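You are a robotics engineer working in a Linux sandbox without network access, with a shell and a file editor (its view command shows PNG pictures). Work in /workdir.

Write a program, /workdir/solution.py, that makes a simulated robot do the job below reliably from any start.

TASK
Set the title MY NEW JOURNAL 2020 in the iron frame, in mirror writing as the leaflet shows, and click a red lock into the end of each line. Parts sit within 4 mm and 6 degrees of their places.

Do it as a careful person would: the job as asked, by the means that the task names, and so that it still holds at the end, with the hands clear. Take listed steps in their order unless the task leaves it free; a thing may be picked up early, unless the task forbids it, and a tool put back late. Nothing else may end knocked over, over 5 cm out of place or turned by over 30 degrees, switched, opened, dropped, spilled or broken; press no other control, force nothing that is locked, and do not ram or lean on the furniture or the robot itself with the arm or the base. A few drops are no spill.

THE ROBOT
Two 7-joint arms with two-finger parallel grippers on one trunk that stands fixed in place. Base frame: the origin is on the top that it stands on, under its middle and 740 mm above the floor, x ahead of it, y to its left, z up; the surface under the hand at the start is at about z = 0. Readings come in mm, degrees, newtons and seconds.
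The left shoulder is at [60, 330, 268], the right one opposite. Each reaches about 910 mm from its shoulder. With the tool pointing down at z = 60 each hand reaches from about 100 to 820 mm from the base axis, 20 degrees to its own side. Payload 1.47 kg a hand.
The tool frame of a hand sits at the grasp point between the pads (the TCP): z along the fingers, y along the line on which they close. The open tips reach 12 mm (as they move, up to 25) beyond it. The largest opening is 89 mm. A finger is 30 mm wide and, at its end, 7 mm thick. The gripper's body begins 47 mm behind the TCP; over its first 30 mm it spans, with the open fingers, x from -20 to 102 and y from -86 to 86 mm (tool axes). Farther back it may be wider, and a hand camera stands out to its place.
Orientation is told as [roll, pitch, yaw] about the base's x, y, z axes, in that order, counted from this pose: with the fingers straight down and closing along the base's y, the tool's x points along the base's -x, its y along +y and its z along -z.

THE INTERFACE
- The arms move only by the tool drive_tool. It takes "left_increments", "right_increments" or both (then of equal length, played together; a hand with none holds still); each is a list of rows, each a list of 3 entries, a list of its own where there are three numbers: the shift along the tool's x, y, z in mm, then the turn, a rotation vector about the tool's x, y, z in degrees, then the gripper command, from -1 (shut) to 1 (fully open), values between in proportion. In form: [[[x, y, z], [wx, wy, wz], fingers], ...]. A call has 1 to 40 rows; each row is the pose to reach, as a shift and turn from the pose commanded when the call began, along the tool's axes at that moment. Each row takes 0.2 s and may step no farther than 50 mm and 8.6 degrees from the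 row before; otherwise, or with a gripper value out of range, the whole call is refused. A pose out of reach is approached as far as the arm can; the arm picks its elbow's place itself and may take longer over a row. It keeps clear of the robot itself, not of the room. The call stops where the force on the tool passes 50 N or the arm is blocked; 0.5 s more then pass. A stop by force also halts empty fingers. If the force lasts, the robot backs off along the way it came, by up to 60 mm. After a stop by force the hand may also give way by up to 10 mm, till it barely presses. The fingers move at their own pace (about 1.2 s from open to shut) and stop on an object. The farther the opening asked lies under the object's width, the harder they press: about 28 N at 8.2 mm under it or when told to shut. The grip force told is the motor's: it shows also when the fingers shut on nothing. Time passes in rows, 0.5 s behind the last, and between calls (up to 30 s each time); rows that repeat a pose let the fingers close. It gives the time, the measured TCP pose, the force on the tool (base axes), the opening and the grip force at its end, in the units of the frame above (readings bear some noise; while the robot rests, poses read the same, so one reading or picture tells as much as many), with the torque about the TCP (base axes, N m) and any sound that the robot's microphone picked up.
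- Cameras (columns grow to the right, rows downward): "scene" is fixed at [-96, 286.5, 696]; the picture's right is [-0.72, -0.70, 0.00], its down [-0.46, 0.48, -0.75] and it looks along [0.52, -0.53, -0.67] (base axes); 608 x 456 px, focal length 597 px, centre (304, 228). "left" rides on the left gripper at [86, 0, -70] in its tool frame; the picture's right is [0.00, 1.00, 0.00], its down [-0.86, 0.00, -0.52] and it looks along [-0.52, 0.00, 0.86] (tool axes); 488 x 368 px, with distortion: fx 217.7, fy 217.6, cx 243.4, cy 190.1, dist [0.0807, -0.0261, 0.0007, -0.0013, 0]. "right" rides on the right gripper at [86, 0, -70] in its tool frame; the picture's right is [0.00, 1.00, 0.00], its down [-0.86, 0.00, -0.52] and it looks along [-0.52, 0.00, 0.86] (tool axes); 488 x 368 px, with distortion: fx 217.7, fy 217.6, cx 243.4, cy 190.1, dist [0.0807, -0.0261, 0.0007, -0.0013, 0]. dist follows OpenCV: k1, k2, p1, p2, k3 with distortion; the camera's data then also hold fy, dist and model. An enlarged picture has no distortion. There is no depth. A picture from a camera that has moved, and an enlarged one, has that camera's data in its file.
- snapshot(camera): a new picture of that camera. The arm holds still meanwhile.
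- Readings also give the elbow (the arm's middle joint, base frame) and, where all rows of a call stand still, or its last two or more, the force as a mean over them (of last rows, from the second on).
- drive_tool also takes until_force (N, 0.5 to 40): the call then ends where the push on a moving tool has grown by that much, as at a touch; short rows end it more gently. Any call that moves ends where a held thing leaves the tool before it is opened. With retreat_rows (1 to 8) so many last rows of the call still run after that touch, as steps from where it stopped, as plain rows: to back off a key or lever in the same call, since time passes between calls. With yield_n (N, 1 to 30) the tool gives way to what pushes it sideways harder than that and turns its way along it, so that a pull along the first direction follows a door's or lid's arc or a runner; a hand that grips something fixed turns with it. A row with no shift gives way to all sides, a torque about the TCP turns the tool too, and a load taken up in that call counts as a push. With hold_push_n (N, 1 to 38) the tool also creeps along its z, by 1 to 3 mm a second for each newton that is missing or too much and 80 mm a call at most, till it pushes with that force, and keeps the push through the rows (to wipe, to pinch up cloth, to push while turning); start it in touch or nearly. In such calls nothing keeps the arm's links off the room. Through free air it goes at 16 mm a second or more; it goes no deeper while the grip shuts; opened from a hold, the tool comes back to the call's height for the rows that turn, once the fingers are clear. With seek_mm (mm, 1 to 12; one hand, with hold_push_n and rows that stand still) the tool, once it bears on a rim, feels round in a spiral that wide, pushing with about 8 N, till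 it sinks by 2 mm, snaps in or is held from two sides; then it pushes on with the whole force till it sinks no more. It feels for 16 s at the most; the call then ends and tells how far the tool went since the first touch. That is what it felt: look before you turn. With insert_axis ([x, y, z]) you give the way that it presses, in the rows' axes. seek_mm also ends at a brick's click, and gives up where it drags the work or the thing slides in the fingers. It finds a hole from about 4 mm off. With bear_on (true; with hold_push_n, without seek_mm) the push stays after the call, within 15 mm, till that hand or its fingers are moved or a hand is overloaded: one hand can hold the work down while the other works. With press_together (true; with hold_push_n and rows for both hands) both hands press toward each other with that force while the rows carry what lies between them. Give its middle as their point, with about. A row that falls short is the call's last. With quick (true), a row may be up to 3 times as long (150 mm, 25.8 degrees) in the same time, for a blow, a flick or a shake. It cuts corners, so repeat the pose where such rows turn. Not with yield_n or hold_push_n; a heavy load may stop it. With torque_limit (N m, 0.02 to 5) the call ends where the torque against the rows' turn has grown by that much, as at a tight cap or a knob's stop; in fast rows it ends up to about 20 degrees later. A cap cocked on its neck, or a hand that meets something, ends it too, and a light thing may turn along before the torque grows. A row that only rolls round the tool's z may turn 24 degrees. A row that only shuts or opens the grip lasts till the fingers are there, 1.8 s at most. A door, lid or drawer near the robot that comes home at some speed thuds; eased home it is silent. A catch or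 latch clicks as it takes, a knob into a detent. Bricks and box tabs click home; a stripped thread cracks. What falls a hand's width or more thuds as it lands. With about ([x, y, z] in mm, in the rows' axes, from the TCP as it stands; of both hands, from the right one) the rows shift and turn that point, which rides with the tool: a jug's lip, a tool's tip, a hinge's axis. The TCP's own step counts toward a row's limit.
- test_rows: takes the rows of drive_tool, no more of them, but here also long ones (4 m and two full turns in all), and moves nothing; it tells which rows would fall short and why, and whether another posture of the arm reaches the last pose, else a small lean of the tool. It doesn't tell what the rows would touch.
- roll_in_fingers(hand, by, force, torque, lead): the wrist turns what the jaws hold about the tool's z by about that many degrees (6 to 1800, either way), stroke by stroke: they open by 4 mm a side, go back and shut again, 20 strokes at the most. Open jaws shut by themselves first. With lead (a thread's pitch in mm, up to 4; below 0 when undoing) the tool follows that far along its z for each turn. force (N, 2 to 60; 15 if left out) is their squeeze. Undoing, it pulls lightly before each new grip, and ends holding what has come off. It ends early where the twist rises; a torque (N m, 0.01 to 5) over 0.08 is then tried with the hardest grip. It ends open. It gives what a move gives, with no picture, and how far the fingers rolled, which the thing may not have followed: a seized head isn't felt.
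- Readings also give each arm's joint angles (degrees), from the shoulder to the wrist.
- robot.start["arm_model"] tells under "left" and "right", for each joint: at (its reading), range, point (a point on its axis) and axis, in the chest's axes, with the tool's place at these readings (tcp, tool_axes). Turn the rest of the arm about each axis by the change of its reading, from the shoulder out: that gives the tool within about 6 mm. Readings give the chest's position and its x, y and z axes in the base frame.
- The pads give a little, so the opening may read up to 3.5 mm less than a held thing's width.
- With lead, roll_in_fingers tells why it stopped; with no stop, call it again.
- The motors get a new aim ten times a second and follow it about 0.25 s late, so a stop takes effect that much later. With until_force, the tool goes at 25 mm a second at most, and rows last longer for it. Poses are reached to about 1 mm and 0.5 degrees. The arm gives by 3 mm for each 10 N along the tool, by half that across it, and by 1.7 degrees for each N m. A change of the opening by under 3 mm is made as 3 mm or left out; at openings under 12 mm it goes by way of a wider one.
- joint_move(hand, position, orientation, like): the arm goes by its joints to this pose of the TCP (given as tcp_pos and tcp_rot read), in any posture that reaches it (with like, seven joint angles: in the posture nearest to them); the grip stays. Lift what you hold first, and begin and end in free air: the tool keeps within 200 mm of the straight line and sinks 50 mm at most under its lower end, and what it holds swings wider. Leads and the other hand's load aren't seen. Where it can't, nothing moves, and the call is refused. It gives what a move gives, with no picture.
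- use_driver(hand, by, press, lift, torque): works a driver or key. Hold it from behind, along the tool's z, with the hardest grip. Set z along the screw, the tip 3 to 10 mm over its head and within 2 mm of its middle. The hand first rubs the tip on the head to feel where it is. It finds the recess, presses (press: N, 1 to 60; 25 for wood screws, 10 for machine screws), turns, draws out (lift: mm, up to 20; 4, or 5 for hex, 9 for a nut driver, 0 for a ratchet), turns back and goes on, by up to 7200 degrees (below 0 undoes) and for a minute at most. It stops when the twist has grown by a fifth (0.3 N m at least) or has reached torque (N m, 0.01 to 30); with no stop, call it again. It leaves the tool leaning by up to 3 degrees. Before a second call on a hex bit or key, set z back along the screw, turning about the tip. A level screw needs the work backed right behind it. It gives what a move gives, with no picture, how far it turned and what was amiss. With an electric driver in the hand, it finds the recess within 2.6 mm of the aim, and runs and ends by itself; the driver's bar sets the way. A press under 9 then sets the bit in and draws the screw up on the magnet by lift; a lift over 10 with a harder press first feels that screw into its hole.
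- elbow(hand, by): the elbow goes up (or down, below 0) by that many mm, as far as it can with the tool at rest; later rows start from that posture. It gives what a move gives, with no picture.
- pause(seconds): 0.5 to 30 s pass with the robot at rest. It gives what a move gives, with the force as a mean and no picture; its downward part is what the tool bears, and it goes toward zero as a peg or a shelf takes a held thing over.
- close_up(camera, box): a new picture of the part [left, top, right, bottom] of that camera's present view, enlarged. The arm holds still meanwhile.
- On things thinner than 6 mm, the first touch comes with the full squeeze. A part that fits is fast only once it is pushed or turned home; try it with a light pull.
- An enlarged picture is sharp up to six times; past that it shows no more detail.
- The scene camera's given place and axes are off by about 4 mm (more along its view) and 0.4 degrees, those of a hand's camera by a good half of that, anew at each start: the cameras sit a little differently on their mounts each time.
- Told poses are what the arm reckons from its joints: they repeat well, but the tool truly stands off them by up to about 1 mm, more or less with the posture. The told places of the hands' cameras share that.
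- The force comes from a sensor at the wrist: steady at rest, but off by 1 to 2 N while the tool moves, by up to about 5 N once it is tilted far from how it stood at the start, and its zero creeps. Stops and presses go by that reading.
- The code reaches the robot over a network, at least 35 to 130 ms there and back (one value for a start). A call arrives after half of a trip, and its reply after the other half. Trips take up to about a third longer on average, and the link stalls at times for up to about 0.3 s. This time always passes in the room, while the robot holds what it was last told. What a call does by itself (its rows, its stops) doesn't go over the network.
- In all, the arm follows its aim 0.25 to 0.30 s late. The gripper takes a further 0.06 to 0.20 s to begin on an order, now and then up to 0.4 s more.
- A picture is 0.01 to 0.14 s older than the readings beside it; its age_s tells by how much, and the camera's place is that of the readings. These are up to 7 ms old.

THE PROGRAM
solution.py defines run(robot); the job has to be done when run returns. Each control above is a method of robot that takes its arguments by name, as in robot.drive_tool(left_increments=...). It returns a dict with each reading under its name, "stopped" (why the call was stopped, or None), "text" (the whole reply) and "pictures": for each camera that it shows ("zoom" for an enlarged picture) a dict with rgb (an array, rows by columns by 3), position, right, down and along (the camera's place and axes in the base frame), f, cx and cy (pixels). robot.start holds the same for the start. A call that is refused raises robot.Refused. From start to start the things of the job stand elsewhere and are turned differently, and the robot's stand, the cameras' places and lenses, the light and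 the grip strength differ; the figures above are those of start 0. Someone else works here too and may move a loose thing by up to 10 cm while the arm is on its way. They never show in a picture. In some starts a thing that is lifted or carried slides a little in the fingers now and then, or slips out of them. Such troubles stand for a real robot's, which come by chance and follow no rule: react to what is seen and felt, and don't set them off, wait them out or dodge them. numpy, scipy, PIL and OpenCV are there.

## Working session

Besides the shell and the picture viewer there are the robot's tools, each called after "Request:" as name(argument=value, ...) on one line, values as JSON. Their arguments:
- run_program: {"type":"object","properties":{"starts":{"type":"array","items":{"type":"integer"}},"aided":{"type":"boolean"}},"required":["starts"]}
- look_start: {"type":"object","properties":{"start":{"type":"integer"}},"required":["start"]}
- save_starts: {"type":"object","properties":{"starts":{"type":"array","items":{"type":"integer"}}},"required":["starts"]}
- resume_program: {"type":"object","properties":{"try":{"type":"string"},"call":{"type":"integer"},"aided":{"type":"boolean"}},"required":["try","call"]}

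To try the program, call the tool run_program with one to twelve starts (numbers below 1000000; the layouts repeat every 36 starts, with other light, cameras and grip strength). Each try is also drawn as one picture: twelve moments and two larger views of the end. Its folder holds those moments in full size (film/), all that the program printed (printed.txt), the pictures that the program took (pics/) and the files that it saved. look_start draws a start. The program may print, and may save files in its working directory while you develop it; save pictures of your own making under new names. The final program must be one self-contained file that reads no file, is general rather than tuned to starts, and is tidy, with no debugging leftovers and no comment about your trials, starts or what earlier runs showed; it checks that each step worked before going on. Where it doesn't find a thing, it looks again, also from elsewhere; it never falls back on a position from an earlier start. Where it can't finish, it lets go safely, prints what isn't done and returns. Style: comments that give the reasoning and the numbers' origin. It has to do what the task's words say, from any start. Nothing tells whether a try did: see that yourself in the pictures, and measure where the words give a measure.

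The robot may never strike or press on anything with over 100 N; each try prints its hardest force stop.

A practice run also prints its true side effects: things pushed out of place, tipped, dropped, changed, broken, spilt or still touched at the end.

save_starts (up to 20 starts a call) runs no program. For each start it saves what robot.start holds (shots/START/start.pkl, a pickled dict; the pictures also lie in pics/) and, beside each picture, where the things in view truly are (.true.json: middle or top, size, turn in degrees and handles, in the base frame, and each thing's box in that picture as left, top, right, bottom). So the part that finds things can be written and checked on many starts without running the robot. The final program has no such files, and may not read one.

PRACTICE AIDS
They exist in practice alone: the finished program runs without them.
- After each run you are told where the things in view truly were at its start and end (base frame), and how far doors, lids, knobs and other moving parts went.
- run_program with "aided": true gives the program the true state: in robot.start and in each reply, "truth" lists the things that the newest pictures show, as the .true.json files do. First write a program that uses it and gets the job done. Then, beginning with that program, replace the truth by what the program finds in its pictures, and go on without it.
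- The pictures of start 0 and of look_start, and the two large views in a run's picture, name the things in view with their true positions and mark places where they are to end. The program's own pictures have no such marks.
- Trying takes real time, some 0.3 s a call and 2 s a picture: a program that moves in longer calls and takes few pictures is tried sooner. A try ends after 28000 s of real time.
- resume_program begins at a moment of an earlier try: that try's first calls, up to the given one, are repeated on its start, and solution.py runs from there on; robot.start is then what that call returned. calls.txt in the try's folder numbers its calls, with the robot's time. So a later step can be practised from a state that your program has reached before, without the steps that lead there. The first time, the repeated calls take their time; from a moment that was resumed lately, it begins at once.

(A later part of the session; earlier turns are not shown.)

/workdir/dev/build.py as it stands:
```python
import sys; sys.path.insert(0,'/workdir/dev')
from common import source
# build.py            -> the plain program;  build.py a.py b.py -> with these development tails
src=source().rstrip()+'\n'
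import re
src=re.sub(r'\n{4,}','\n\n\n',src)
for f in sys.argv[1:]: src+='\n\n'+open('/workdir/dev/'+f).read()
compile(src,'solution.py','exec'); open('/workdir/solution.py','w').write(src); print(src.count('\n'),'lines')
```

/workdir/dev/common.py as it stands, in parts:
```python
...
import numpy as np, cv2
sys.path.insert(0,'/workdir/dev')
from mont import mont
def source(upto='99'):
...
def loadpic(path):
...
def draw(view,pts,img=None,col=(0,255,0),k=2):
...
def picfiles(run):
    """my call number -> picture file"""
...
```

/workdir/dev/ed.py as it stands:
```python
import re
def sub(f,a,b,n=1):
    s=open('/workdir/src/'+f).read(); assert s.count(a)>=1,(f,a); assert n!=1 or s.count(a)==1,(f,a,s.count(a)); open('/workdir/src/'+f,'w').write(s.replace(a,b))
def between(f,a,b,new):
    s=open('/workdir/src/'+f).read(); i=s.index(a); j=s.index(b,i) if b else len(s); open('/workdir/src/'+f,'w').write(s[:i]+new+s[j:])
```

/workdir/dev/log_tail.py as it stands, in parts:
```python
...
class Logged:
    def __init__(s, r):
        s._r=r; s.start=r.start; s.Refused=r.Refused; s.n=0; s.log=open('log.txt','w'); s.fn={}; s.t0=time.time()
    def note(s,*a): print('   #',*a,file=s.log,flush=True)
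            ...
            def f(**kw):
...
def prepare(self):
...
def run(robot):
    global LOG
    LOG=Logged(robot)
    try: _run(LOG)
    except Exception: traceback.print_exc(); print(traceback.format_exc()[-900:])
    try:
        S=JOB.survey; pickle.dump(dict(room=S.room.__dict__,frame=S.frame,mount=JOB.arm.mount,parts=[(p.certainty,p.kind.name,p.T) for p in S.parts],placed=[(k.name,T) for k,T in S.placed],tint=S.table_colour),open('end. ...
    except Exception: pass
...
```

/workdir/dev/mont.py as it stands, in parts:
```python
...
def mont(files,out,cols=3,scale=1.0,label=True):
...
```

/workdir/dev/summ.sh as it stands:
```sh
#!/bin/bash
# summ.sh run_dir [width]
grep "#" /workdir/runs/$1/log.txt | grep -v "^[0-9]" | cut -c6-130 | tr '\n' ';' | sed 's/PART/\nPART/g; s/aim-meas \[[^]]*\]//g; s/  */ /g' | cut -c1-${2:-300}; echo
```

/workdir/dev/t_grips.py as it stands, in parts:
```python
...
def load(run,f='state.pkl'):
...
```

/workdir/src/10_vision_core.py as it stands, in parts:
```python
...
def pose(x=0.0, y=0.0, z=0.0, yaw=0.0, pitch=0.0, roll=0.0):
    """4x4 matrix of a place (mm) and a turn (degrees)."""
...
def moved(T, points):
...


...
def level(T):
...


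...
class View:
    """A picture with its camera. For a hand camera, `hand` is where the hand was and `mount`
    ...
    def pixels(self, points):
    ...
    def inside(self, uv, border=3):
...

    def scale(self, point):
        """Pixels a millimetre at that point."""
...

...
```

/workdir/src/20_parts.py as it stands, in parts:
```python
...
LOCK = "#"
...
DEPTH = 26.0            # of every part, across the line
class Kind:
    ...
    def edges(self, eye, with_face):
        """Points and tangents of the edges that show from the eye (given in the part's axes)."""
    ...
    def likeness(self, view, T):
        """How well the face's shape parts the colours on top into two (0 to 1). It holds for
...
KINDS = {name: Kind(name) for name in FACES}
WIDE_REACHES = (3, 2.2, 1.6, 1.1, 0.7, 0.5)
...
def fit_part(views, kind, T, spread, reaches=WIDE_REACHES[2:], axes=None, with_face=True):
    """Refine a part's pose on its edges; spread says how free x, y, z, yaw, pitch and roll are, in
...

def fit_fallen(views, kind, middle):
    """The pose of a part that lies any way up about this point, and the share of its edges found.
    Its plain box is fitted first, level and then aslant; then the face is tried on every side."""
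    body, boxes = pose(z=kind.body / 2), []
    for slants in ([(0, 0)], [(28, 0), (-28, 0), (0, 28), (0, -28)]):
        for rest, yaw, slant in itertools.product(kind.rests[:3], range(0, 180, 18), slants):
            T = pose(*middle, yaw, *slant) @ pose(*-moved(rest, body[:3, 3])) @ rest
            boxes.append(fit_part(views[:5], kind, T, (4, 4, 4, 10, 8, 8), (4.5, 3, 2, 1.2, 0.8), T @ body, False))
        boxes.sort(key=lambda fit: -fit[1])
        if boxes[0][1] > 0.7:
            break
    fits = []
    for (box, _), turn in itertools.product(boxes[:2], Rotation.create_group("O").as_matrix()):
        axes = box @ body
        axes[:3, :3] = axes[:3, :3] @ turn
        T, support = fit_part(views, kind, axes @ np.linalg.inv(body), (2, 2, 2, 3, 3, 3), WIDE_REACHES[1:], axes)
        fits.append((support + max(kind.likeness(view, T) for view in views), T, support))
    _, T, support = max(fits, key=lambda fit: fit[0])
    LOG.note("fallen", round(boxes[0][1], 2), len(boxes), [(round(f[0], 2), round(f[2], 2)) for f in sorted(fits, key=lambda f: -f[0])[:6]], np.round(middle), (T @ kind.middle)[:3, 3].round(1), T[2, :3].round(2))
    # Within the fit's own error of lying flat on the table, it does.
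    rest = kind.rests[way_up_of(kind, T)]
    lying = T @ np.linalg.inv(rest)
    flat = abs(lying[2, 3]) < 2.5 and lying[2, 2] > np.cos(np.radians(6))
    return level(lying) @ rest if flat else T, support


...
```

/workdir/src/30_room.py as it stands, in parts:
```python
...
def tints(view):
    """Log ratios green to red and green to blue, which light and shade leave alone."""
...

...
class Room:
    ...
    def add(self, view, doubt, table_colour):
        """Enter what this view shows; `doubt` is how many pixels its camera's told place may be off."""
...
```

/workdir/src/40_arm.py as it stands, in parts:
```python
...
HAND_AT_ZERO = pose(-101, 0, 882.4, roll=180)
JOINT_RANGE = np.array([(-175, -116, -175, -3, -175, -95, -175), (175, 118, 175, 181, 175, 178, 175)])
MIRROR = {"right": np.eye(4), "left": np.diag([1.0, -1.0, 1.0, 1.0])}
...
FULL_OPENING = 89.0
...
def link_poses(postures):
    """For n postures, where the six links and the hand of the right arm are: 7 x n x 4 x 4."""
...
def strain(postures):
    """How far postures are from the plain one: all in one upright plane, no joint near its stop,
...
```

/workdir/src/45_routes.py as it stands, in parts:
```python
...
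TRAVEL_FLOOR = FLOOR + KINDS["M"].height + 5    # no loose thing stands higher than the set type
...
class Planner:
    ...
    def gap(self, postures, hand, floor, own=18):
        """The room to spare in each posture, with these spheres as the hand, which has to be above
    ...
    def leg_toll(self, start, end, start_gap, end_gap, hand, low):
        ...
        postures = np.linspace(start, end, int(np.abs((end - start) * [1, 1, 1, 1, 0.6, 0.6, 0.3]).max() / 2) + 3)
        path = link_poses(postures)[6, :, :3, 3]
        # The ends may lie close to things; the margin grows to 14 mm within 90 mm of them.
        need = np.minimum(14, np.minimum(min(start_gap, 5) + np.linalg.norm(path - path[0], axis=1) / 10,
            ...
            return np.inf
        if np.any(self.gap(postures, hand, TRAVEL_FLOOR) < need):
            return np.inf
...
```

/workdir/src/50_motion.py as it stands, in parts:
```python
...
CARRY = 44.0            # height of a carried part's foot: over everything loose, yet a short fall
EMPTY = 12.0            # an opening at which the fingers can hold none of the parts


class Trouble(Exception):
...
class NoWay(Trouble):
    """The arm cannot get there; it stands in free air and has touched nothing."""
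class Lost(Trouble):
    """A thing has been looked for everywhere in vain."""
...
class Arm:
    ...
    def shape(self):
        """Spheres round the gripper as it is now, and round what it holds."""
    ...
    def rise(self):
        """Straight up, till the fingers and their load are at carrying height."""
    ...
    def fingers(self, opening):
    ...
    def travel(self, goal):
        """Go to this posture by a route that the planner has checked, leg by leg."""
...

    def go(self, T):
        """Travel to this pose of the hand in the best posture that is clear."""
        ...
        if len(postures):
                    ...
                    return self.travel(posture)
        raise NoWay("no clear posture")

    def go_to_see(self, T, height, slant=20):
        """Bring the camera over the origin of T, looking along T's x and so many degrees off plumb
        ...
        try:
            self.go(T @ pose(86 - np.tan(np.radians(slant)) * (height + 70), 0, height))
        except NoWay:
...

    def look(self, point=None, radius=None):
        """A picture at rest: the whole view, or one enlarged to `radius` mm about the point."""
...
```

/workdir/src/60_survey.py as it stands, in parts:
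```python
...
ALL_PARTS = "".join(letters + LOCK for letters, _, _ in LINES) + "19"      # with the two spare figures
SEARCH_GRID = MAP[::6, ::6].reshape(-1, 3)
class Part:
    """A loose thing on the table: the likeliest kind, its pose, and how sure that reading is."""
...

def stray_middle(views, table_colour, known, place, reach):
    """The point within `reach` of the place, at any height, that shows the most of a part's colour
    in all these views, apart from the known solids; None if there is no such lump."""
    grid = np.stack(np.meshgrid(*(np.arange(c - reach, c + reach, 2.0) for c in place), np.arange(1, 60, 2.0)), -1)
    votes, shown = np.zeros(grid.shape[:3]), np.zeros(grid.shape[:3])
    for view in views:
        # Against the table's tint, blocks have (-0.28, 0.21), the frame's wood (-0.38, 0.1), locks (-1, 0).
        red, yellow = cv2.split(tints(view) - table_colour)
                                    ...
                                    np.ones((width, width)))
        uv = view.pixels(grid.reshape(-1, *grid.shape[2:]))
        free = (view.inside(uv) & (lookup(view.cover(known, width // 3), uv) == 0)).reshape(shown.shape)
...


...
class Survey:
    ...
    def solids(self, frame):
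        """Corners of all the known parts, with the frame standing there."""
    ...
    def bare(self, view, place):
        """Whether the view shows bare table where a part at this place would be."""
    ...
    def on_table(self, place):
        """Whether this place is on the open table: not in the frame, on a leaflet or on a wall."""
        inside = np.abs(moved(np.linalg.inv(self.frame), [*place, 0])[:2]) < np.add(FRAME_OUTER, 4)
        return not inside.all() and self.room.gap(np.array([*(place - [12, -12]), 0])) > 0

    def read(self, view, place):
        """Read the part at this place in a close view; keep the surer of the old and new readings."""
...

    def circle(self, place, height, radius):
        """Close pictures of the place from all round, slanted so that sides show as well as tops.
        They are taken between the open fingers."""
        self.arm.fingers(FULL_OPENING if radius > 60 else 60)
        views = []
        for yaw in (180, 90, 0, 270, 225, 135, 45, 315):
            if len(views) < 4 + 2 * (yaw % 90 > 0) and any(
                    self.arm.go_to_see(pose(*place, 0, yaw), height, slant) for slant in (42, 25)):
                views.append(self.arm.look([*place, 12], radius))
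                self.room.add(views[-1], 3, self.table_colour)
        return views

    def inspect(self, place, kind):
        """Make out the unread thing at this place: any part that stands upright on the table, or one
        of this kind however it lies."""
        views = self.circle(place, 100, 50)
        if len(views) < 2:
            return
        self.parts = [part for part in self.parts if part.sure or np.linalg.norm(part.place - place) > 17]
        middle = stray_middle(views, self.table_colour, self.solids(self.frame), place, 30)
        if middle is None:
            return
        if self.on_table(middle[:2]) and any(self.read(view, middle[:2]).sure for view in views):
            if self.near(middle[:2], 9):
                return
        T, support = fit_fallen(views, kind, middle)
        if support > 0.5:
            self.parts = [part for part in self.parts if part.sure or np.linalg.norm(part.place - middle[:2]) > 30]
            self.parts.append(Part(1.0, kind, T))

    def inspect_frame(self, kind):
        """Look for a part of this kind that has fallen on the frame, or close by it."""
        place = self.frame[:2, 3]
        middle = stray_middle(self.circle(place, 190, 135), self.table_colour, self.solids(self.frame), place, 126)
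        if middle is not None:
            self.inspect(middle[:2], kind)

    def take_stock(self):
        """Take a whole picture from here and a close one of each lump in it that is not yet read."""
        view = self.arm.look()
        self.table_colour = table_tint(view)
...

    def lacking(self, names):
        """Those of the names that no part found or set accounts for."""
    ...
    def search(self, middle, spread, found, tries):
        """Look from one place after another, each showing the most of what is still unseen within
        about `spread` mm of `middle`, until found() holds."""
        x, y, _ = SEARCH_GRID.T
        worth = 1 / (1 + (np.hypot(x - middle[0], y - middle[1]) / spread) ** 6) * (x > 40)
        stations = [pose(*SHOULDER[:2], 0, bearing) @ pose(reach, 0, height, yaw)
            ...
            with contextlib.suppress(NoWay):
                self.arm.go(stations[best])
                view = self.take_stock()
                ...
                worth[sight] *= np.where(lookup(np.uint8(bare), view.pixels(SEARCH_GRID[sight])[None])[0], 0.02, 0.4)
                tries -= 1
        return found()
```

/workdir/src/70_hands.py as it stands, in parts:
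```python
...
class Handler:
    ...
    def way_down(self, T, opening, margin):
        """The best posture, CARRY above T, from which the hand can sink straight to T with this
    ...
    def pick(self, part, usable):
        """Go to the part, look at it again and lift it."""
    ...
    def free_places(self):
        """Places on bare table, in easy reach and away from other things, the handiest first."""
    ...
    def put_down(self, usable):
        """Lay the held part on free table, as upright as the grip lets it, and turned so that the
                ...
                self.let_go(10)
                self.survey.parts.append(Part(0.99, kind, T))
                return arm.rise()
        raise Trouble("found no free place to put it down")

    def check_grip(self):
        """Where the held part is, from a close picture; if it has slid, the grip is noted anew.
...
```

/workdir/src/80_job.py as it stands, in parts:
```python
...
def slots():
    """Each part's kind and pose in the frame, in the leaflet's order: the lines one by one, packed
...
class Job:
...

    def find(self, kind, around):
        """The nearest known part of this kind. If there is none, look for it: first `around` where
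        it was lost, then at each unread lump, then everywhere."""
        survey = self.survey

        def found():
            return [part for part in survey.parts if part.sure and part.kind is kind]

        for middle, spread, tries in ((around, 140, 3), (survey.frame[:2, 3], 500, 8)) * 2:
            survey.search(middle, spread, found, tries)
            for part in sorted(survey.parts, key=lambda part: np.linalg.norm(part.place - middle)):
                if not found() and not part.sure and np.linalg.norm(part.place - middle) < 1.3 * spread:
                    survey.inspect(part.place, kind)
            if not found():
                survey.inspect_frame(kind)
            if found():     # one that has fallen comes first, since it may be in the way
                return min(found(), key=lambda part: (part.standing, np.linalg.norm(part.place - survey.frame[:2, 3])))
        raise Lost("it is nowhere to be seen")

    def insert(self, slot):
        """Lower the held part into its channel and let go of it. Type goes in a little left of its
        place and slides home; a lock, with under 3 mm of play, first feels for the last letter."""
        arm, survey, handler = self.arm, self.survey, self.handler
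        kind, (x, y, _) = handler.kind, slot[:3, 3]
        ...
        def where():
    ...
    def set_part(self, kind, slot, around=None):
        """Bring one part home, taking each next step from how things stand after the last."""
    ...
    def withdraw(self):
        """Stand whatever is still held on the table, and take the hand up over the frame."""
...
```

```bash
cd /workdir; dev/summ.sh 022_start36 900; dev/summ.sh 022_start37 2500 | cut -c1-2500
```

```text
frame_in 0.85 0.96 [ 3.712e+02 -1.319e+02 1.000e-01] -89.5;frame_in 0.79 0.97 [ 367.4 -136.3 -0.7] -89.4;frame_in 0.81 0.9 [ 370.8 -141.1 0. ] -89.5;frame_in 0.8 0.97 [ 374.9 -136.4 -0.7] -89.3;mount [-0.52 3.06 1.29 -0.04 0.13 -0.16] frame [ 371.1 -136.5] -89.32 lacking [];
PART M;refit 0.86;stray 0.43 [350. 84. 9.];fallen 0.73 30 [(1.08, 0.62), (1.07, 0.61), (0.73, 0.61), (0.73, 0.61), (0.66, 0.35), (0.65, 0.53)] [350. 84. 9.] [345. ;refit 0.74;refit 0.84;held 0.71 [-1.4 -0.1 1.1] [-0. 0. -0.];frame 0.93 [-0.6 0.1 -0.2];seen [-0.5 0.7 1.5] -0.1;down 0 0 11.5;slid -0.2;floor 8.9;seated 0.4 [-1.8 0.2 0.6];
PART Y;refit 0.74;stray 0.39 [220. 99. 9.];fallen 0.79 30 [(1.42, 0.59), (1.42, 0.59), (0.75, 0.56), (0.75, 0.56), (0.73, 0.58), (0.73, 0.58)] [220. 99. 9.] [221. 1;refit 0.87;held 0.68 [-0.5 0.1 1. ] [-0. 1. -0.];frame 0.9 [0.5 0.3 0.3];seen [-1.1 0.8 0.5] 0.1;down 0 0 11.5;slid -1.1;floor 8.9;seated 0.53 [-1.9 0. 0.6];
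PART *;refit 0.9;refit 0.81;held 0.81 [ 0.2 -0. 0.3] [-0. 0. 0.];frame 0.96 [ 0. -0.1 -0.1];seen [0.1 1. 0.6] 0.2;down 0 0 11.5;slid 0.3;floor 8.4;seated 0.7 [-1.7 0.1 0.5];
PART N;refit 0.81;refit 0.76;held 0.7 [ 0.6 -0.1 0.6] [-0. -1. -0.];frame 0.97 [-0.2 -0.1 -0.1];seen [0.9 0.9 0.5] -0.3;down 0 0 11.5;slid 0.3;floor 8.1;seated 0.69 [-1.7 -0.1 0.5];

frame_in 0.82 0.97 [ 368.4 -224.1 6.8] -81.6;frame_in 0.76 0.96 [ 365.7 -225.1 6.5] -81.6;frame_in 0.81 0.89 [ 366.1 -227.8 7.7] -81.8;frame_in 0.76 0.95 [ 369.3 -226.7 6.2] -81.5;mount [-1.21 -1.57 6.44 0.05 0.02 0.09] frame [ 367.5 -225.9] -81.64 lacking [];
PART M;refit 0.79;refit 0.79;held 0.69 [-0.5 0.1 0.9] [-0. 0. -0.];frame 0.89 [-0.4 -0.3 -0.5];seen [-1.3 0.7 1.4] -0.1;down 0 0 11.5;slid 0.1;floor 9.2;seated 0.38 [-1. 0.4 0.6];
PART Y;refit 0.93;stray 0.51 [270. 138. 9.];fallen 0.83 30 [(0.75, 0.75), (0.75, 0.75), (0.75, 0.75), (0.75, 0.75), (0.74, 0.52), (0.73, 0.52)] [270. 138. 9.] [267.9 1;refit 0.8;TROUBLE Y something has come into the fingers' way;refit 0.85;refit 0.96;held 0.75 [ 1.3 -0.3 -0.3] [-0. 1. 0.];frame 0.96 [-0.1 -0.3 -0.1];seen [ 0.7 0.6 -0.3] -0.2;down 0 0 11.5;slid -0.1;floor 8.2;seated 0.83 [-0.3 -0.5 0.8];
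PART *;refit 0.8;stray 0.65 [ 369. -220. 23.];stray 0.67 [ 369. -220. 21.];fallen 0.72 150 [(0.63, 0.47), (0.63, 0.47), (0.62, 0.29), (0.61, 0.61), (0.61, 0.61), (0.61, 0.61)] [ 369. -220. 21.] [ 37;stray 0.3 [422. 176. 7.];fallen 0.28 150 [(0.65, 0.16), (0.63, 0.16), (0.62, 0.16), (0.61, 0.16), (0.59, 0.18), (0.58, 0.17)] [422. 176. 7.] [422.8 ;stray 0.29 [321. 175. 7.];fallen 0.28 150 [(0.66, 0.2), (0.65, 0.2), (0.6, 0.19), (0.59, 0.24), (0.59, 0.17), (0.58, 0.24)] [321. 175. 7.] [322.1 176;stray 0.33 [440. 176. 7.];fallen 0.3 150 [(0.73, 0.23), (0.7, 0.23), (0.65, 0.19), (0.65, 0.23), (0.64, 0.18), (0.62, 0.23)] [440. 176. 7.] [440.8 18;stray 0.3 [384. 174. 7.];fallen 0.27 150 [(0.82, 0.32), (0.79, 0.32), (0.74, 0.2), (0.71, 0.2), (0.58, 0.13), (0.58, 0.13)] [384. 174. 7.] [ 3.824e+;stray 0.3 [400. 174. 7.];fallen 0.27 150 [(0.78, 0.25), (0.72, 0.2), (0.71, 0.2), (0.69, 0.2), (0.58, 0.11), (0.57, 0.11)] [400. 174. 7.] [398.5 174;stray 0.34 [446. 174. 7.];fallen 0.34 150 [(0.65, 0.28), (0.65, 0.28), (0.65, 0.28), (0.64, 0.28), (0.58, 0.29), (0.58, 0.29)] [446. 174. 7.] [447.7 ;stray 0.34 [268. 175. 7.];fallen 0.31 150 [(0.51, 0.16), (0.49, 0.16), (0.44, 0.15), (0.44, 0.14), (0.41, 0.2), (0.4, 0.2)] [268. 175. 7.] [263.3 171;stray 0.32 [262. 175. 7.];fallen 0.33 150 [(0.57, 0.15), (0.57, 0.16), (0.56, 0.32), (0.56, 0.31), (0.55, 0.16), (0.54, 0.29)] [262. 175. 7.] [263.3 ;stray 0.28 [255. 262. 7.];fallen 0.41 150 [(0.7, 0.25), (0.68, 0.25), (0.43, 0.25), (0.42, 0.24), (0.42, 0.35), (0.41, 0.35)] [255. 262. 7.] [251.8 2;stray 0.5 [-98. 207. 13.];fallen 0.3 150 [(0.51, 0.21), (0.51, 0.21), (0.46, 0.16), (0.45, 0.16), (0.38, 0.18), (0.38, 0.2)] [-98. 207. 13.] [-100.2 ;stray 0.0 [ 241. -352. 1.];TROUBLE * stopped (right hand): the arm was blocked (arm near the robot's body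); the commanded pose is now the measured one;stray 0.62 [ 371. -220. 23.];stray 0.67 [ 369. -220. 21.];fallen 0.75 150 [(0.61, 0.45), (0.61, 0.45), (0.6, 0.27), (0.6, 0.27), (0.6, 0.6), (0.59, 0.59)] [ 369. -220. 21.] [ 370.6 ;stray 0.3 [424. 176. 7.];fallen 0.27 150 [(0.66, 0.17), (0.66, 0.21), (0.65, 0.17), (0.65, 0.15), (0.63, 0.15), (0.62, 0.2)] [424. 176. 7.] [424.3 1;stray 0.35 [446. 176. 7.];fallen 0.3 150 [(0.63, 0.25), (0.56, 0.25), (0.56, 0.25), (0.54, 0.25), (0.53, 0.25), (0.53, 0.2)] [446. 176. 7.] [448.1 17;stray 0.29 [406. 175. 7.];fallen 0.27 150 [(0.49, 0.13), (0.49, 0.13), (0.47, 0.27), (0.47, 0.11), (0.47, 0.18), (0.46, 0.11)] [406. 175. 7.] [406.9 ;stray 0.3 [303. 175. 7
PART N;refit 0.82;refit 0.77;held 0.68 [-0.6 0.1 0.4] [-0. 1. 0.];frame 0.93 [0.2 0.2 0.1];seen [-1.7 0.2 0.2] 0.1;down 0 0 11.5;slid -0.4;floor 8.9;seated 0.33 [-1.6 0.5 0.5];
```

```bash
cd /workdir; L=runs/022_start37/log.txt; grep -B3 -A2 "STOP stopped" $L | cut -c1-250; grep -n "fallen" $L | grep "36[0-9]\. -2\|37[0-9]\. -2" | cut -c1-220; grep -n "stray 0.6" $L | head -3; sed -n '/^2[5-9][0-9] /p' $L | grep -v pause | cut -c1-60 | sed -n 1,45p | tr '\n' '|'
```

```text
574 drive t888 [-128.0,241.7,100.0] [-0.2,-0.2,-44.9] F[0.7,-0.1,0.0] w88.7 by[-0.0,-0.0,0.0] q[-21,-72,96,88,72,86,-62]
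   # stray 0.0 [ 241. -352.    1.]
575 joint t921 [-293.6,230.3,460.3] [36.6,11.2,-22.3] F[0.6,-0.9,0.5] w88.7 q[-7,-63,68,64,62,83,-57] dq[0,1,2,0,-2,-1,0]
576 joint t922 [-236.1,91.6,711.0] [77.0,-19.5,-25.3] F[-0.9,-5.0,2.7] w88.7 q[16,-65,13,75,-15,76,-102] dq[-9,1,32,-12,47,-1,22] STOP stopped (right hand): the arm was blocked (arm near the robot's body); the commanded pose is now the measured one
   # TROUBLE * stopped (right hand): the arm was blocked (arm near the robot's body); the commanded pose is now the measured one
577 joint t927 [166.2,-25.9,878.0] [-34.0,74.4,-171.3] F[0.4,-1.0,0.4] w88.7 q[-3,-38,23,63,32,73,7] dq[2,0,0,0,-2,-1,1]
--
889 joint_move REFUSED it found no way there; nothing moved {'position': [-315.7, -114.3, 380.6], 'like': [149.7, 10.5, -17.0, 82.0, 28.3, 112.8, -16.2], 'orientation': [-32.2, -14.5, -22.0]}
890 joint_move REFUSED it found no way there; nothing moved {'position': [-217.5, 1.7, 445.0], 'like': [169.0, -3.5, -33.9, 83.9, -7.4, 101.0, -10.2], 'orientation': [4.9, -2.9, -36.1]}
891 joint t1445 [-291.0,-139.7,524.9] [-12.3,9.4,-30.3] F[0.8,0.1,0.3] w88.7 q[169,-13,-20,83,8,100,0] dq[-4,0,3,0,1,0,-1]
892 joint t1448 [106.0,-126.4,458.3] [-8.9,5.8,-73.7] F[0.8,-0.1,0.2] w88.7 q[155,-96,-22,121,-43,147,35] dq[-14,36,-4,-8,25,-34,-24] STOP stopped (right hand): the arm was blocked (upper arm on something outside); the commanded pose is now the measu
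   # TROUBLE * stopped (right hand): the arm was blocked (upper arm on something outside); the commanded pose is now the measured one
893 joint t1451 [153.3,-162.9,608.4] [-9.1,5.7,-73.7] F[0.9,0.1,-0.1] w88.7 q[146,-39,-28,67,-16,140,3] dq[-4,2,-1,0,2,-1,-3]
--
954 drive t1541 [363.4,-221.1,86.4] [-2.1,8.2,-175.2] F[0.8,0.3,-0.2] w26.0 by[5.4,-1.4,-37.0] q[20,-18,-1,165,-1,25,15]
955 joint t1543 [330.4,-83.5,78.9] [0.3,-24.0,-175.2] F[0.8,0.1,-0.4] w26.0 q[38,10,-3,131,14,61,21] dq[-1,0,1,0,0,0,1]
956 test_ every row is in reach
957 drive t1547 [330.6,-84.2,46.9] [0.3,-23.9,-175.3] F[1.2,0.1,-0.1] w0.0 by[16.7,-0.0,37.5] q[37,14,-2,131,15,56,20] STOP stopped in row 17 (right hand): the held thing left the tool; the commanded pose is now the measured one
   # TROUBLE * the part slipped out of the fingers
958 drive t1548 [330.2,-84.5,73.6] [0.2,-23.8,-175.3] F[0.9,0.1,-0.2] w0.0 by[-10.7,0.1,-24.0] q[37,10,-2,131,14,60,22]
314:   # fallen 0.72 150 [(0.63, 0.47), (0.63, 0.47), (0.62, 0.29), (0.61, 0.61), (0.61, 0.61), (0.61, 0.61)] [ 369. -220.   21.] [ 370.6 -219.6   23.9] [-0.85  0.03  0.53]
687:   # fallen 0.75 150 [(0.61, 0.45), (0.61, 0.45), (0.6, 0.27), (0.6, 0.27), (0.6, 0.6), (0.59, 0.59)] [ 369. -220.   21.] [ 370.6 -219.5   23.7] [-0.85  0.03  0.52]
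1026:   # fallen 0.72 150 [(0.61, 0.61), (0.6, 0.28), (0.6, 0.29), (0.6, 0.6), (0.59, 0.59), (0.59, 0.59)] [ 369. -220.   21.] [ 367.9 -219.9   22.3] [-0.85 -0.04 -0.53]
293:   # stray 0.65 [ 369. -220.   23.]
313:   # stray 0.67 [ 369. -220.   21.]
666:   # stray 0.62 [ 371. -220.   23.]
250 joint t360 [331.6,-330.2,379.7] [19.6,23.7,54.6] F[0.6,0|251 joint t363 [343.3,-202.5,243.0] [-0.3,-30.0,-162.1] F[0.|252 joint t365 [367.5,-77.8,190.2] [-0.1,0.2,-90.0] F[0.4,-0|254 close|255 joint t367 [472.4,-121.2,189.3] [0.1,-0.1,-135.1] F[0.1,|257 close|258 joint t371 [472.3,-331.1,190.0] [0.2,0.1,134.9] F[0.6,0.|260 close|261 drive t373 [472.0,-331.1,190.0] [0.2,0.1,135.1] F[0.6,0.|262 joint t375 [436.7,-220.3,100.2] [0.2,-0.1,-179.6] F[0.8,|264 close|265 joint t378 [369.1,-286.5,99.9] [-0.2,0.1,90.1] F[0.3,0.1|267 close|268 joint t385 [302.4,-220.0,99.9] [0.0,-0.1,-0.1] F[0.5,-0.|270 close|271 joint t389 [370.0,-152.5,99.5] [-0.1,0.0,-89.9] F[0.5,0.|273 close|274 joint t392 [416.8,-172.7,99.9] [-0.2,0.0,-134.8] F[0.5,0|276 close|277 joint t396 [417.2,-267.4,99.8] [-0.2,-0.1,135.0] F[0.5,0|279 close|280 joint t405 [379.7,-213.8,309.7] [0.1,0.2,154.8] F[0.8,0.|282 snaps|283 close|284 joint t409 [299.9,-329.7,309.6] [-0.2,0.1,44.9] F[0.6,0.|286 snaps|287 joint t413 [330.9,136.4,309.6] [-0.2,0.1,104.8] F[0.4,0.|289 snaps|290 close|291 close|292 joint t422 [473.4,-179.9,309.8] [0.1,0.1,-25.1] F[0.6,0.|294 snaps|295 joint t425 [400.1,-330.1,309.8] [0.2,0.2,-90.2] F[0.8,0.|297 snaps|298 joint t429 [330.9,136.5,309.7] [-0.1,-0.1,14.8] F[0.6,0.|
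```

```bash
cd /workdir; python3 - <<'E'
import sys; sys.path.insert(0,'dev')
from ed import *
between('20_parts.py','def fit_fallen','    # Within the fit','''def fit_fallen(views, kind, middle):
    """The pose of a part that lies any way up about this point, or None. Its plain box is fitted
    first, level and then aslant; then the face is tried on every side of that."""
    body, boxes = pose(z=kind.body / 2), []
    for slants in ([(0, 0)], [(28, 0), (-28, 0), (0, 28), (0, -28)]):
        for rest, yaw, slant in itertools.product(kind.rests[:3], range(0, 180, 18), slants):
            T = pose(*middle, yaw, *slant) @ pose(*-moved(rest, body[:3, 3])) @ rest
            boxes.append(fit_part(views[:4], kind, T, (4, 4, 4, 10, 8, 8), (4.5, 3, 2, 1.2, 0.8), T @ body, False))
        boxes.sort(key=lambda fit: -fit[1])
        if boxes[0][1] > 0.7:
            break
    LOG.note("box", round(boxes[0][1], 2), len(boxes))
    if boxes[0][1] < 0.45:      # things that are no such block stay under 0.4
        return None
    fits = []
    for (box, _), turn in itertools.product(boxes[:2], Rotation.create_group("O").as_matrix()):
        axes = box @ body
        axes[:3, :3] = axes[:3, :3] @ turn
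        T, support = fit_part(views, kind, axes @ np.linalg.inv(body), (2, 2, 2, 3, 3, 3), WIDE_REACHES[1:], axes)
        # Light and shade on a plain side give a likeness of up to 0.2.
        fits.append((support * (1 + 2 * max(0, *(kind.likeness(view, T) - 0.2 for view in views))), T, support))
    _, T, support = max(fits, key=lambda fit: fit[0])
    LOG.note("fallen", [(round(f[0], 2), round(f[2], 2)) for f in sorted(fits, key=lambda f: -f[0])[:5]], np.round(middle), (T @ kind.middle)[:3, 3].round(1), T[2, :3].round(2))
''')
sub('20_parts.py','return level(lying) @ rest if flat else T, support','return level(lying) @ rest if flat else T')
between('60_survey.py','def stray_middle','    grid = np.stack','''def stray_middle(views, table_colour, known, kind, place, reach):
    """The point within `reach` of the place, at any height, that shows the most of this kind's
    colour in all the views, apart from the known solids; None if there is no such lump."""
''')
between('60_survey.py','        # Against the table\'s tint, blocks','        uv = view.pixels(grid','''        # Against the table's tint, blocks have (-0.28, 0.21), the frame's wood (-0.38, 0.1) and
        # locks (-1, 0). Orange (-0.8, 0.4) counts for less, since other things have it too.
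        red, yellow = cv2.split(tints(view) - table_colour)
        coloured = ((red < -0.65) & (yellow < 0.15) if kind.name == LOCK else
                    (red < -0.15) * (yellow > 0.16) * np.where(red < -0.55, 0.5, 1))
        width = int(5 * view.scale([*place, 12])) | 1
        coloured = cv2.morphologyEx(np.float32(coloured), cv2.MORPH_CLOSE, np.ones((width, width)))
''')
between('60_survey.py','    def circle(self','    def take_stock','''    def circle(self, place, height, radius):
        """Up to six close pictures of the place from all round, slanted so that sides show as well
        as tops. They are taken between the open fingers."""
        self.arm.fingers(FULL_OPENING if radius > 60 else 60)
        count = 0
        for yaw in (180, 90, 0, 270, 225, 135, 45, 315):
            if count < 6 and any(self.arm.go_to_see(pose(*place, 0, yaw), height, slant) for slant in (42, 25)):
                view = self.arm.look([*place, 12], radius)
                self.room.add(view, 3, self.table_colour)
                count += 1
                yield view

    def inspect(self, place, kind):
        """Make out the unread thing at this place: any part that stands upright on the table, or one
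        of this kind however it lies."""
        views, middle = [], None
        for view in self.circle(place, 100, 50):
            views.append(view)
            if len(views) > 1:
                middle = stray_middle(views, self.table_colour, self.solids(self.frame), kind, place, 30)
            spot = place if middle is None else middle[:2]
            if self.on_table(spot) and not self.bare(view, spot):
                part = self.read(view, spot)
                if part.sure and np.linalg.norm(part.place - spot) < 9:
                    return
            if len(views) > 1 and middle is None:
                return
        T = None if middle is None else fit_fallen(views, kind, middle)
        if T is not None:
            self.parts = [part for part in self.parts if part.sure or np.linalg.norm(part.place - middle[:2]) > 30]
            self.parts.append(Part(1.0, kind, T))

    def inspect_frame(self, kind):
        """Look for a part of this kind that has fallen on the frame, or close by it."""
        place = self.frame[:2, 3]
        views = list(itertools.islice(self.circle(place, 190, 135), 4))
        middle = stray_middle(views, self.table_colour, self.solids(self.frame), kind, place, 126)
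        if middle is not None:
            self.inspect(middle[:2], kind)

''')
sub('60_survey.py','''        """Whether this place is on the open table: not in the frame, on a leaflet or on a wall."""
''','''        """Whether this place is on the open table within the right arm's side and reach: not in the
        frame, on a leaflet or on a wall."""
''')
sub('60_survey.py','''        return not inside.all() and self.room.gap(np.array([*(place - [12, -12]), 0])) > 0''','''        return (place[0] > 10 and place[1] < 300 and not inside.all()
                and self.room.gap(np.array([*(place - [12, -12]), 0])) > 0)''')
between('80_job.py','    def find(self','    def insert','''    def find(self, kind, around):
        """A part of this kind: one that has fallen, since it may be in the way, or else the nearest.
        If one is missing, look for it first `around` where it was lost and then everywhere: from
        above, at each unread lump, and on the frame."""
        survey = self.survey

        def complete():
            return kind.name not in survey.lacking(ALL_PARTS)

        for middle, spread, tries in ((around, 140, 2), (survey.frame[:2, 3], 500, 8), (around, 250, 4)):
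            survey.search(middle, spread, complete, tries)
            for part in sorted(survey.parts, key=lambda part: np.linalg.norm(part.place - middle)):
                if (not complete() and not part.sure and part in survey.parts
                        and np.linalg.norm(part.place - middle) < 1.3 * spread):
                    survey.inspect(part.place, kind)
            if not complete():
                survey.inspect_frame(kind)
        found = [part for part in survey.parts if part.sure and part.kind is kind]
        if not found:
            raise Lost("it is nowhere to be seen")
        return min(found, key=lambda part: (part.standing, np.linalg.norm(part.place - survey.frame[:2, 3])))

''')
sub('60_survey.py','''        x, y, _ = SEARCH_GRID.T
''','''        if found():
            return
        x, y, _ = SEARCH_GRID.T
''')
sub('60_survey.py','''                tries -= 1
        return found()''','''                tries -= 1''')
sub('70_hands.py','''                self.survey.parts.append(Part(0.99, kind, T))
                return arm.rise()
''','''                self.survey.parts.append(Part(0.99 * (rest is kind.rests[0]), kind, T))
                arm.rise()
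                if rest is not kind.rests[0]:       # a side that was hidden may show now
                    self.survey.inspect(place, kind)
                return
''')
# keep the arm in plain postures in front of the stand
sub('40_arm.py','''JOINT_RANGE = np.array([(-175, -116, -175, -3, -175, -95, -175), (175, 118, 175, 181, 175, 178, 175)])''',
'''# The first two are cut short, so that the upper arm stays out of the unseen space behind the robot.
JOINT_RANGE = np.array([(-150, -78, -175, -3, -175, -95, -175), (120, 105, 175, 181, 175, 178, 175)])''')
sub('45_routes.py','''        path = link_poses(postures)[6, :, :3, 3]
''','''        hands = link_poses(postures)[6]
        path, upright = hands[:, :3, 3], hands[:, 2, 2]
''')
sub('45_routes.py','''        if np.any(self.gap(postures, hand, TRAVEL_FLOOR) < need):''','''        # The hand stays over the table, where the cameras have looked, and keeps pointing down.
        if path[:, 0].min() < min(*path[[0, -1], 0], 0) - 20 or upright.min() < min(*upright[[0, -1]], 0.7) - 0.2:
            return np.inf
        if np.any(self.gap(postures, hand, TRAVEL_FLOOR) < need):''')
between('50_motion.py','    def go(self, T):','        raise NoWay("no clear posture")','''    def go(self, T, limit=np.inf):
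        """Travel to this pose of the hand in the best posture that is clear, within a limit of strain."""
        postures = self.planner.postures(T, self.joints)
        if len(postures):
            clear = (self.planner.gap(postures, self.shape(), TRAVEL_FLOOR) > 4) & (strain(postures) < limit)
            for posture in postures[clear][:3]:
                with contextlib.suppress(NoWay):
                    return self.travel(posture)
''')
sub('50_motion.py','(height + 70), 0, height))','(height + 70), 0, height), PLAIN)')
sub('60_survey.py','self.arm.go(stations[best])','self.arm.go(stations[best], PLAIN)')
sub('50_motion.py','''none of the parts
''','''none of the parts
PLAIN = 70.0            # the strain that is put up with just to have a look
''')
E
cat > dev/t_fallen.py <<'E'
import sys; sys.path.insert(0,'/workdir/dev')
from common import *
exec(source('80'))
np.set_printoptions(suppress=True,precision=2,linewidth=200)
class LOG:
    note=staticmethod(print)
run,name,first,last=sys.argv[1:5]; st=pickle.load(open(f'runs/{run}/state.pkl','rb')); P=picfiles('runs/'+run)
views=[View(loadpic(P[n]),st['mount']) for n in P if int(first)<=n<=int(last)]; kind=KINDS[name]
place=np.array(sys.argv[5:7],float); t=time.time()
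m=stray_middle(views,st['tint'],[],kind,place,30); T=fit_fallen(views,kind,m); print(time.time()-t)
mont([draw(v,moved(T,kind.edges(moved(np.linalg.inv(T),v.eye),True)[0]),k=1) for v in views],'v/a.png',3,1)
E
python3 dev/t_fallen.py 022_start37 '*' 263 279 369 -220; grep -c . runs/022_start37/log.txt; grep -h " joint" runs/019*/log.txt | grep -o " q\[[^]]*\]" | tr -d ' q[]' | python3 -c "
import sys,numpy as np
q=np.array([l.split(',') for l in sys.stdin],float); print(np.percentile(q,[0,0.5,99.5,100],axis=0))"
```

```text
stray 0.67 [ 369. -220.   21.]
box 0.75 150
fallen [(0.62, 0.62), (0.61, 0.61), (0.61, 0.61), (0.61, 0.61), (0.53, 0.53)] [ 369. -220.   21.] [ 367.8 -219.8   22.2] [ 0.85  0.03 -0.53]
5.935938119888306
1179
[[ -91.     -81.    -141.      31.    -161.     -68.    -162.   ]
 [ -77.9    -67.675 -133.      46.775 -151.45   -50.225 -160.   ]
 [ 167.675   58.      66.125  178.      30.675   96.     160.225]
 [ 171.      68.     128.     178.      63.     104.     162.   ]]
```

View /workdir/v/a.png

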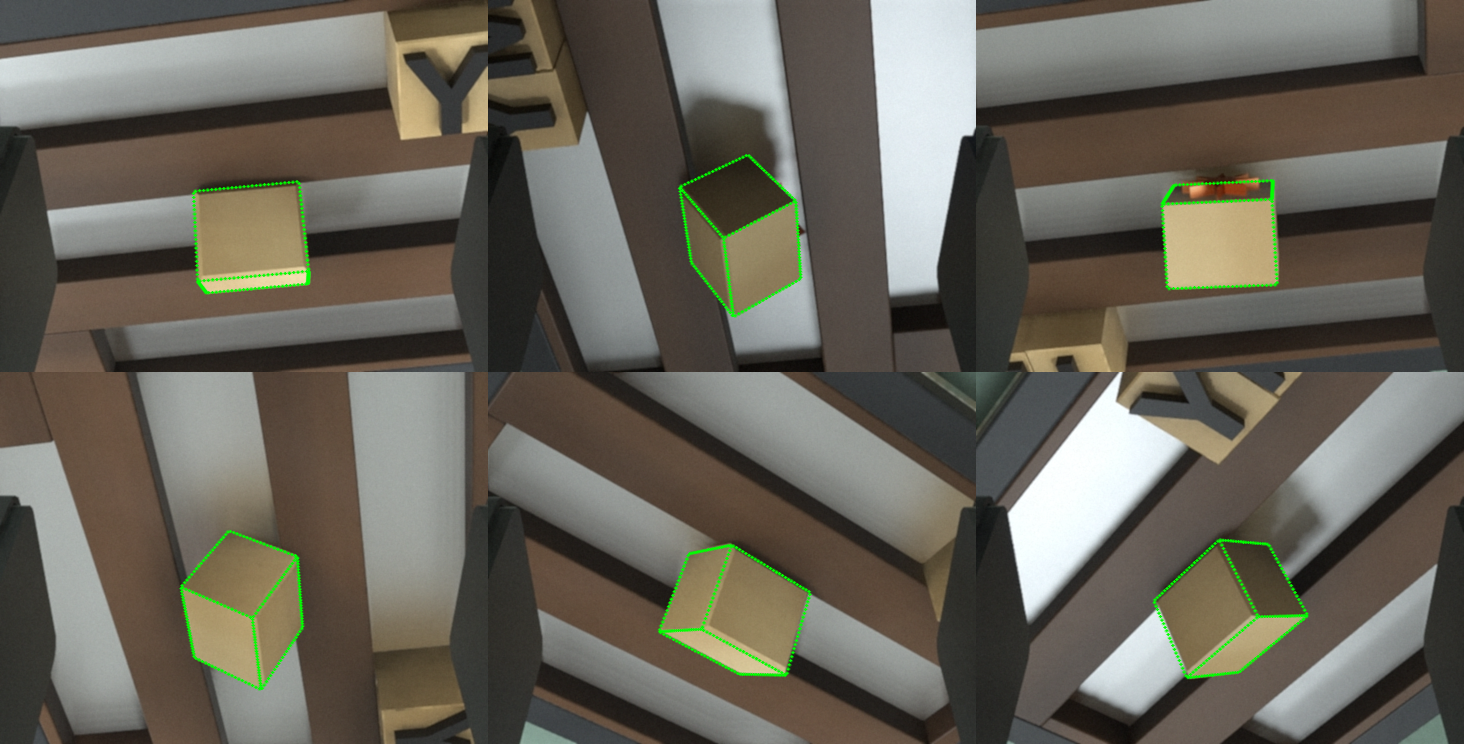

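```bash
cd /workdir; python3 - <<'E'
import pickle,numpy as np
for s in range(18):
    d=pickle.load(open(f'shots/{s}/start.pkl','rb')); print(s,np.round(d['right_joint angles']).astype(int).tolist(),np.round(d['left_joint angles']).astype(int).tolist(),end=' | ' if s%2==0 else '\n')
E
cat > dev/x_drop.py <<'E'

# ---- development only: drop parts on purpose and recover them
class Done(Exception): pass
def run(robot):
    global JOB
    job = JOB = Job(robot); job.prepare(); LOG.cap = 480
    arm, S, H = job.arm, job.survey, job.handler
    rng = np.random.default_rng(int(abs(robot.start['right_tcp_pos'][0]) * 10 + abs(S.frame[0, 3])) + SEED)
    job.set_part(*slots()[0])
    def stub(slot):
        H.check_grip(); raise Done
    job.insert = stub
    for n in range(COUNT):
        kind, slot = slots()[-1] if rng.random() < 0.25 else slots()[rng.integers(1, 17)]
        LOG.note("PART", kind.name)
        try:
            def usable(grip): return H.way_down(S.frame @ slot @ grip.hand, DEPTH + 6, 5) is not None
            for _ in range(3):
                if arm.load is not None: kind = H.kind if rng.random() < 0.3 else H.put_down(usable) or kind
                if arm.load is not None: break
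                try: H.pick(job.find(kind, S.frame[:2, 3]), usable); break
                except Trouble as t: arm.rise(); LOG.note('pre', t)
            for _ in range(30):
                on_frame = rng.random() < ON_FRAME
                place = moved(S.frame, [*rng.uniform(-1, 1, 2) * (100, 80), 0])[:2] if on_frame else H.free_places()[rng.integers(60)]
                try:
                    arm.go(pose(*place, 88 + rng.uniform(0, 12), rng.uniform(0, 360), rng.uniform(25, 55), rng.uniform(-25, 25)), 100); break
                except NoWay: pass
            arm.load = None; arm.fingers(60); around = arm.measured[:2, 3]; n0 = LOG.n
            try: job.set_part(kind, slot, around)
            except Done: pass
            print(kind.name, 'frame' if on_frame else 'table', 'drop at call', n0, 'held at', LOG.n)
        except Trouble as t:
            print(kind.name, 'FAILED', t, LOG.n); break
    job.withdraw(); job.arm.look(job.survey.frame[:3, 3], 95)
SEED, COUNT, ON_FRAME = 0, 3, 0.6
E
python3 - <<'E'
s=open('/workdir/dev/log_tail.py').read()
s=s.replace("s.t0=time.time()","s.t0=time.time(); s.cap=1100").replace("                s.n+=1\n","                s.n+=1\n                if s.n>s.cap or time.time()-s.t0>1500: raise RuntimeError('cap')\n").replace("print(traceback.format_exc()[-900:])","print(traceback.format_exc()[-400:])").replace("traceback.print_exc(); ","traceback.print_exc(file=LOG.log); ")
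open('/workdir/dev/log_tail.py','w').write(s)
E
python3 dev/build.py x_drop.py log_tail.py
```

```text
0 [-56, -37, 38, 126, 22, 85, 154] [22, 7, 17, 107, -2, 67, -141] | 1 [-74, -19, 52, 122, 16, 70, 150] [26, 6, 12, 90, -1, 84, -141]
2 [-46, -46, 38, 133, 26, 87, 161] [7, 14, 30, 82, -7, 86, -143] | 3 [-53, -32, 24, 128, 12, 81, 146] [44, 5, 5, 96, 0, 78, -130]
4 [-69, -36, -2, 144, -1, 72, 110] [45, 5, 5, 96, 0, 78, -130] | 5 [-85, -15, -3, 114, -1, 81, 92] [27, 9, 14, 90, -2, 82, -139]
6 [-48, -37, 29, 131, 17, 82, 154] [28, 6, 11, 90, -1, 84, -142] | 7 [-60, -35, 36, 124, 20, 86, 150] [35, -9, 5, 111, 1, 78, -140]
8 [-67, -19, 44, 121, 14, 74, 151] [41, -7, 1, 111, 0, 76, -138] | 9 [-60, -19, 44, 119, 14, 75, 159] [18, 14, 21, 85, -5, 82, -140]
10 [-69, -23, 37, 127, 15, 72, 142] [25, 17, 18, 91, -5, 73, -137] | 11 [-60, -52, 26, 133, 20, 96, 138] [43, 4, 6, 95, 0, 81, -131]
12 [-83, -37, -5, 138, -3, 79, 94] [26, 11, 17, 84, -3, 85, -137] | 13 [-55, -26, 44, 133, 19, 68, 158] [40, -8, 1, 112, 0, 76, -139]
14 [-61, -16, 52, 121, 13, 70, 165] [12, 18, 26, 89, -8, 75, -141] | 15 [-71, -23, 43, 118, 15, 79, 147] [44, 20, 3, 83, -1, 78, -132]
16 [-52, -25, 14, 128, 6, 76, 139] [44, 4, 5, 98, 0, 78, -130] | 17 [-81, -36, -5, 130, -3, 86, 95] [31, 12, 12, 93, -2, 75, -136]
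1929 lines
```

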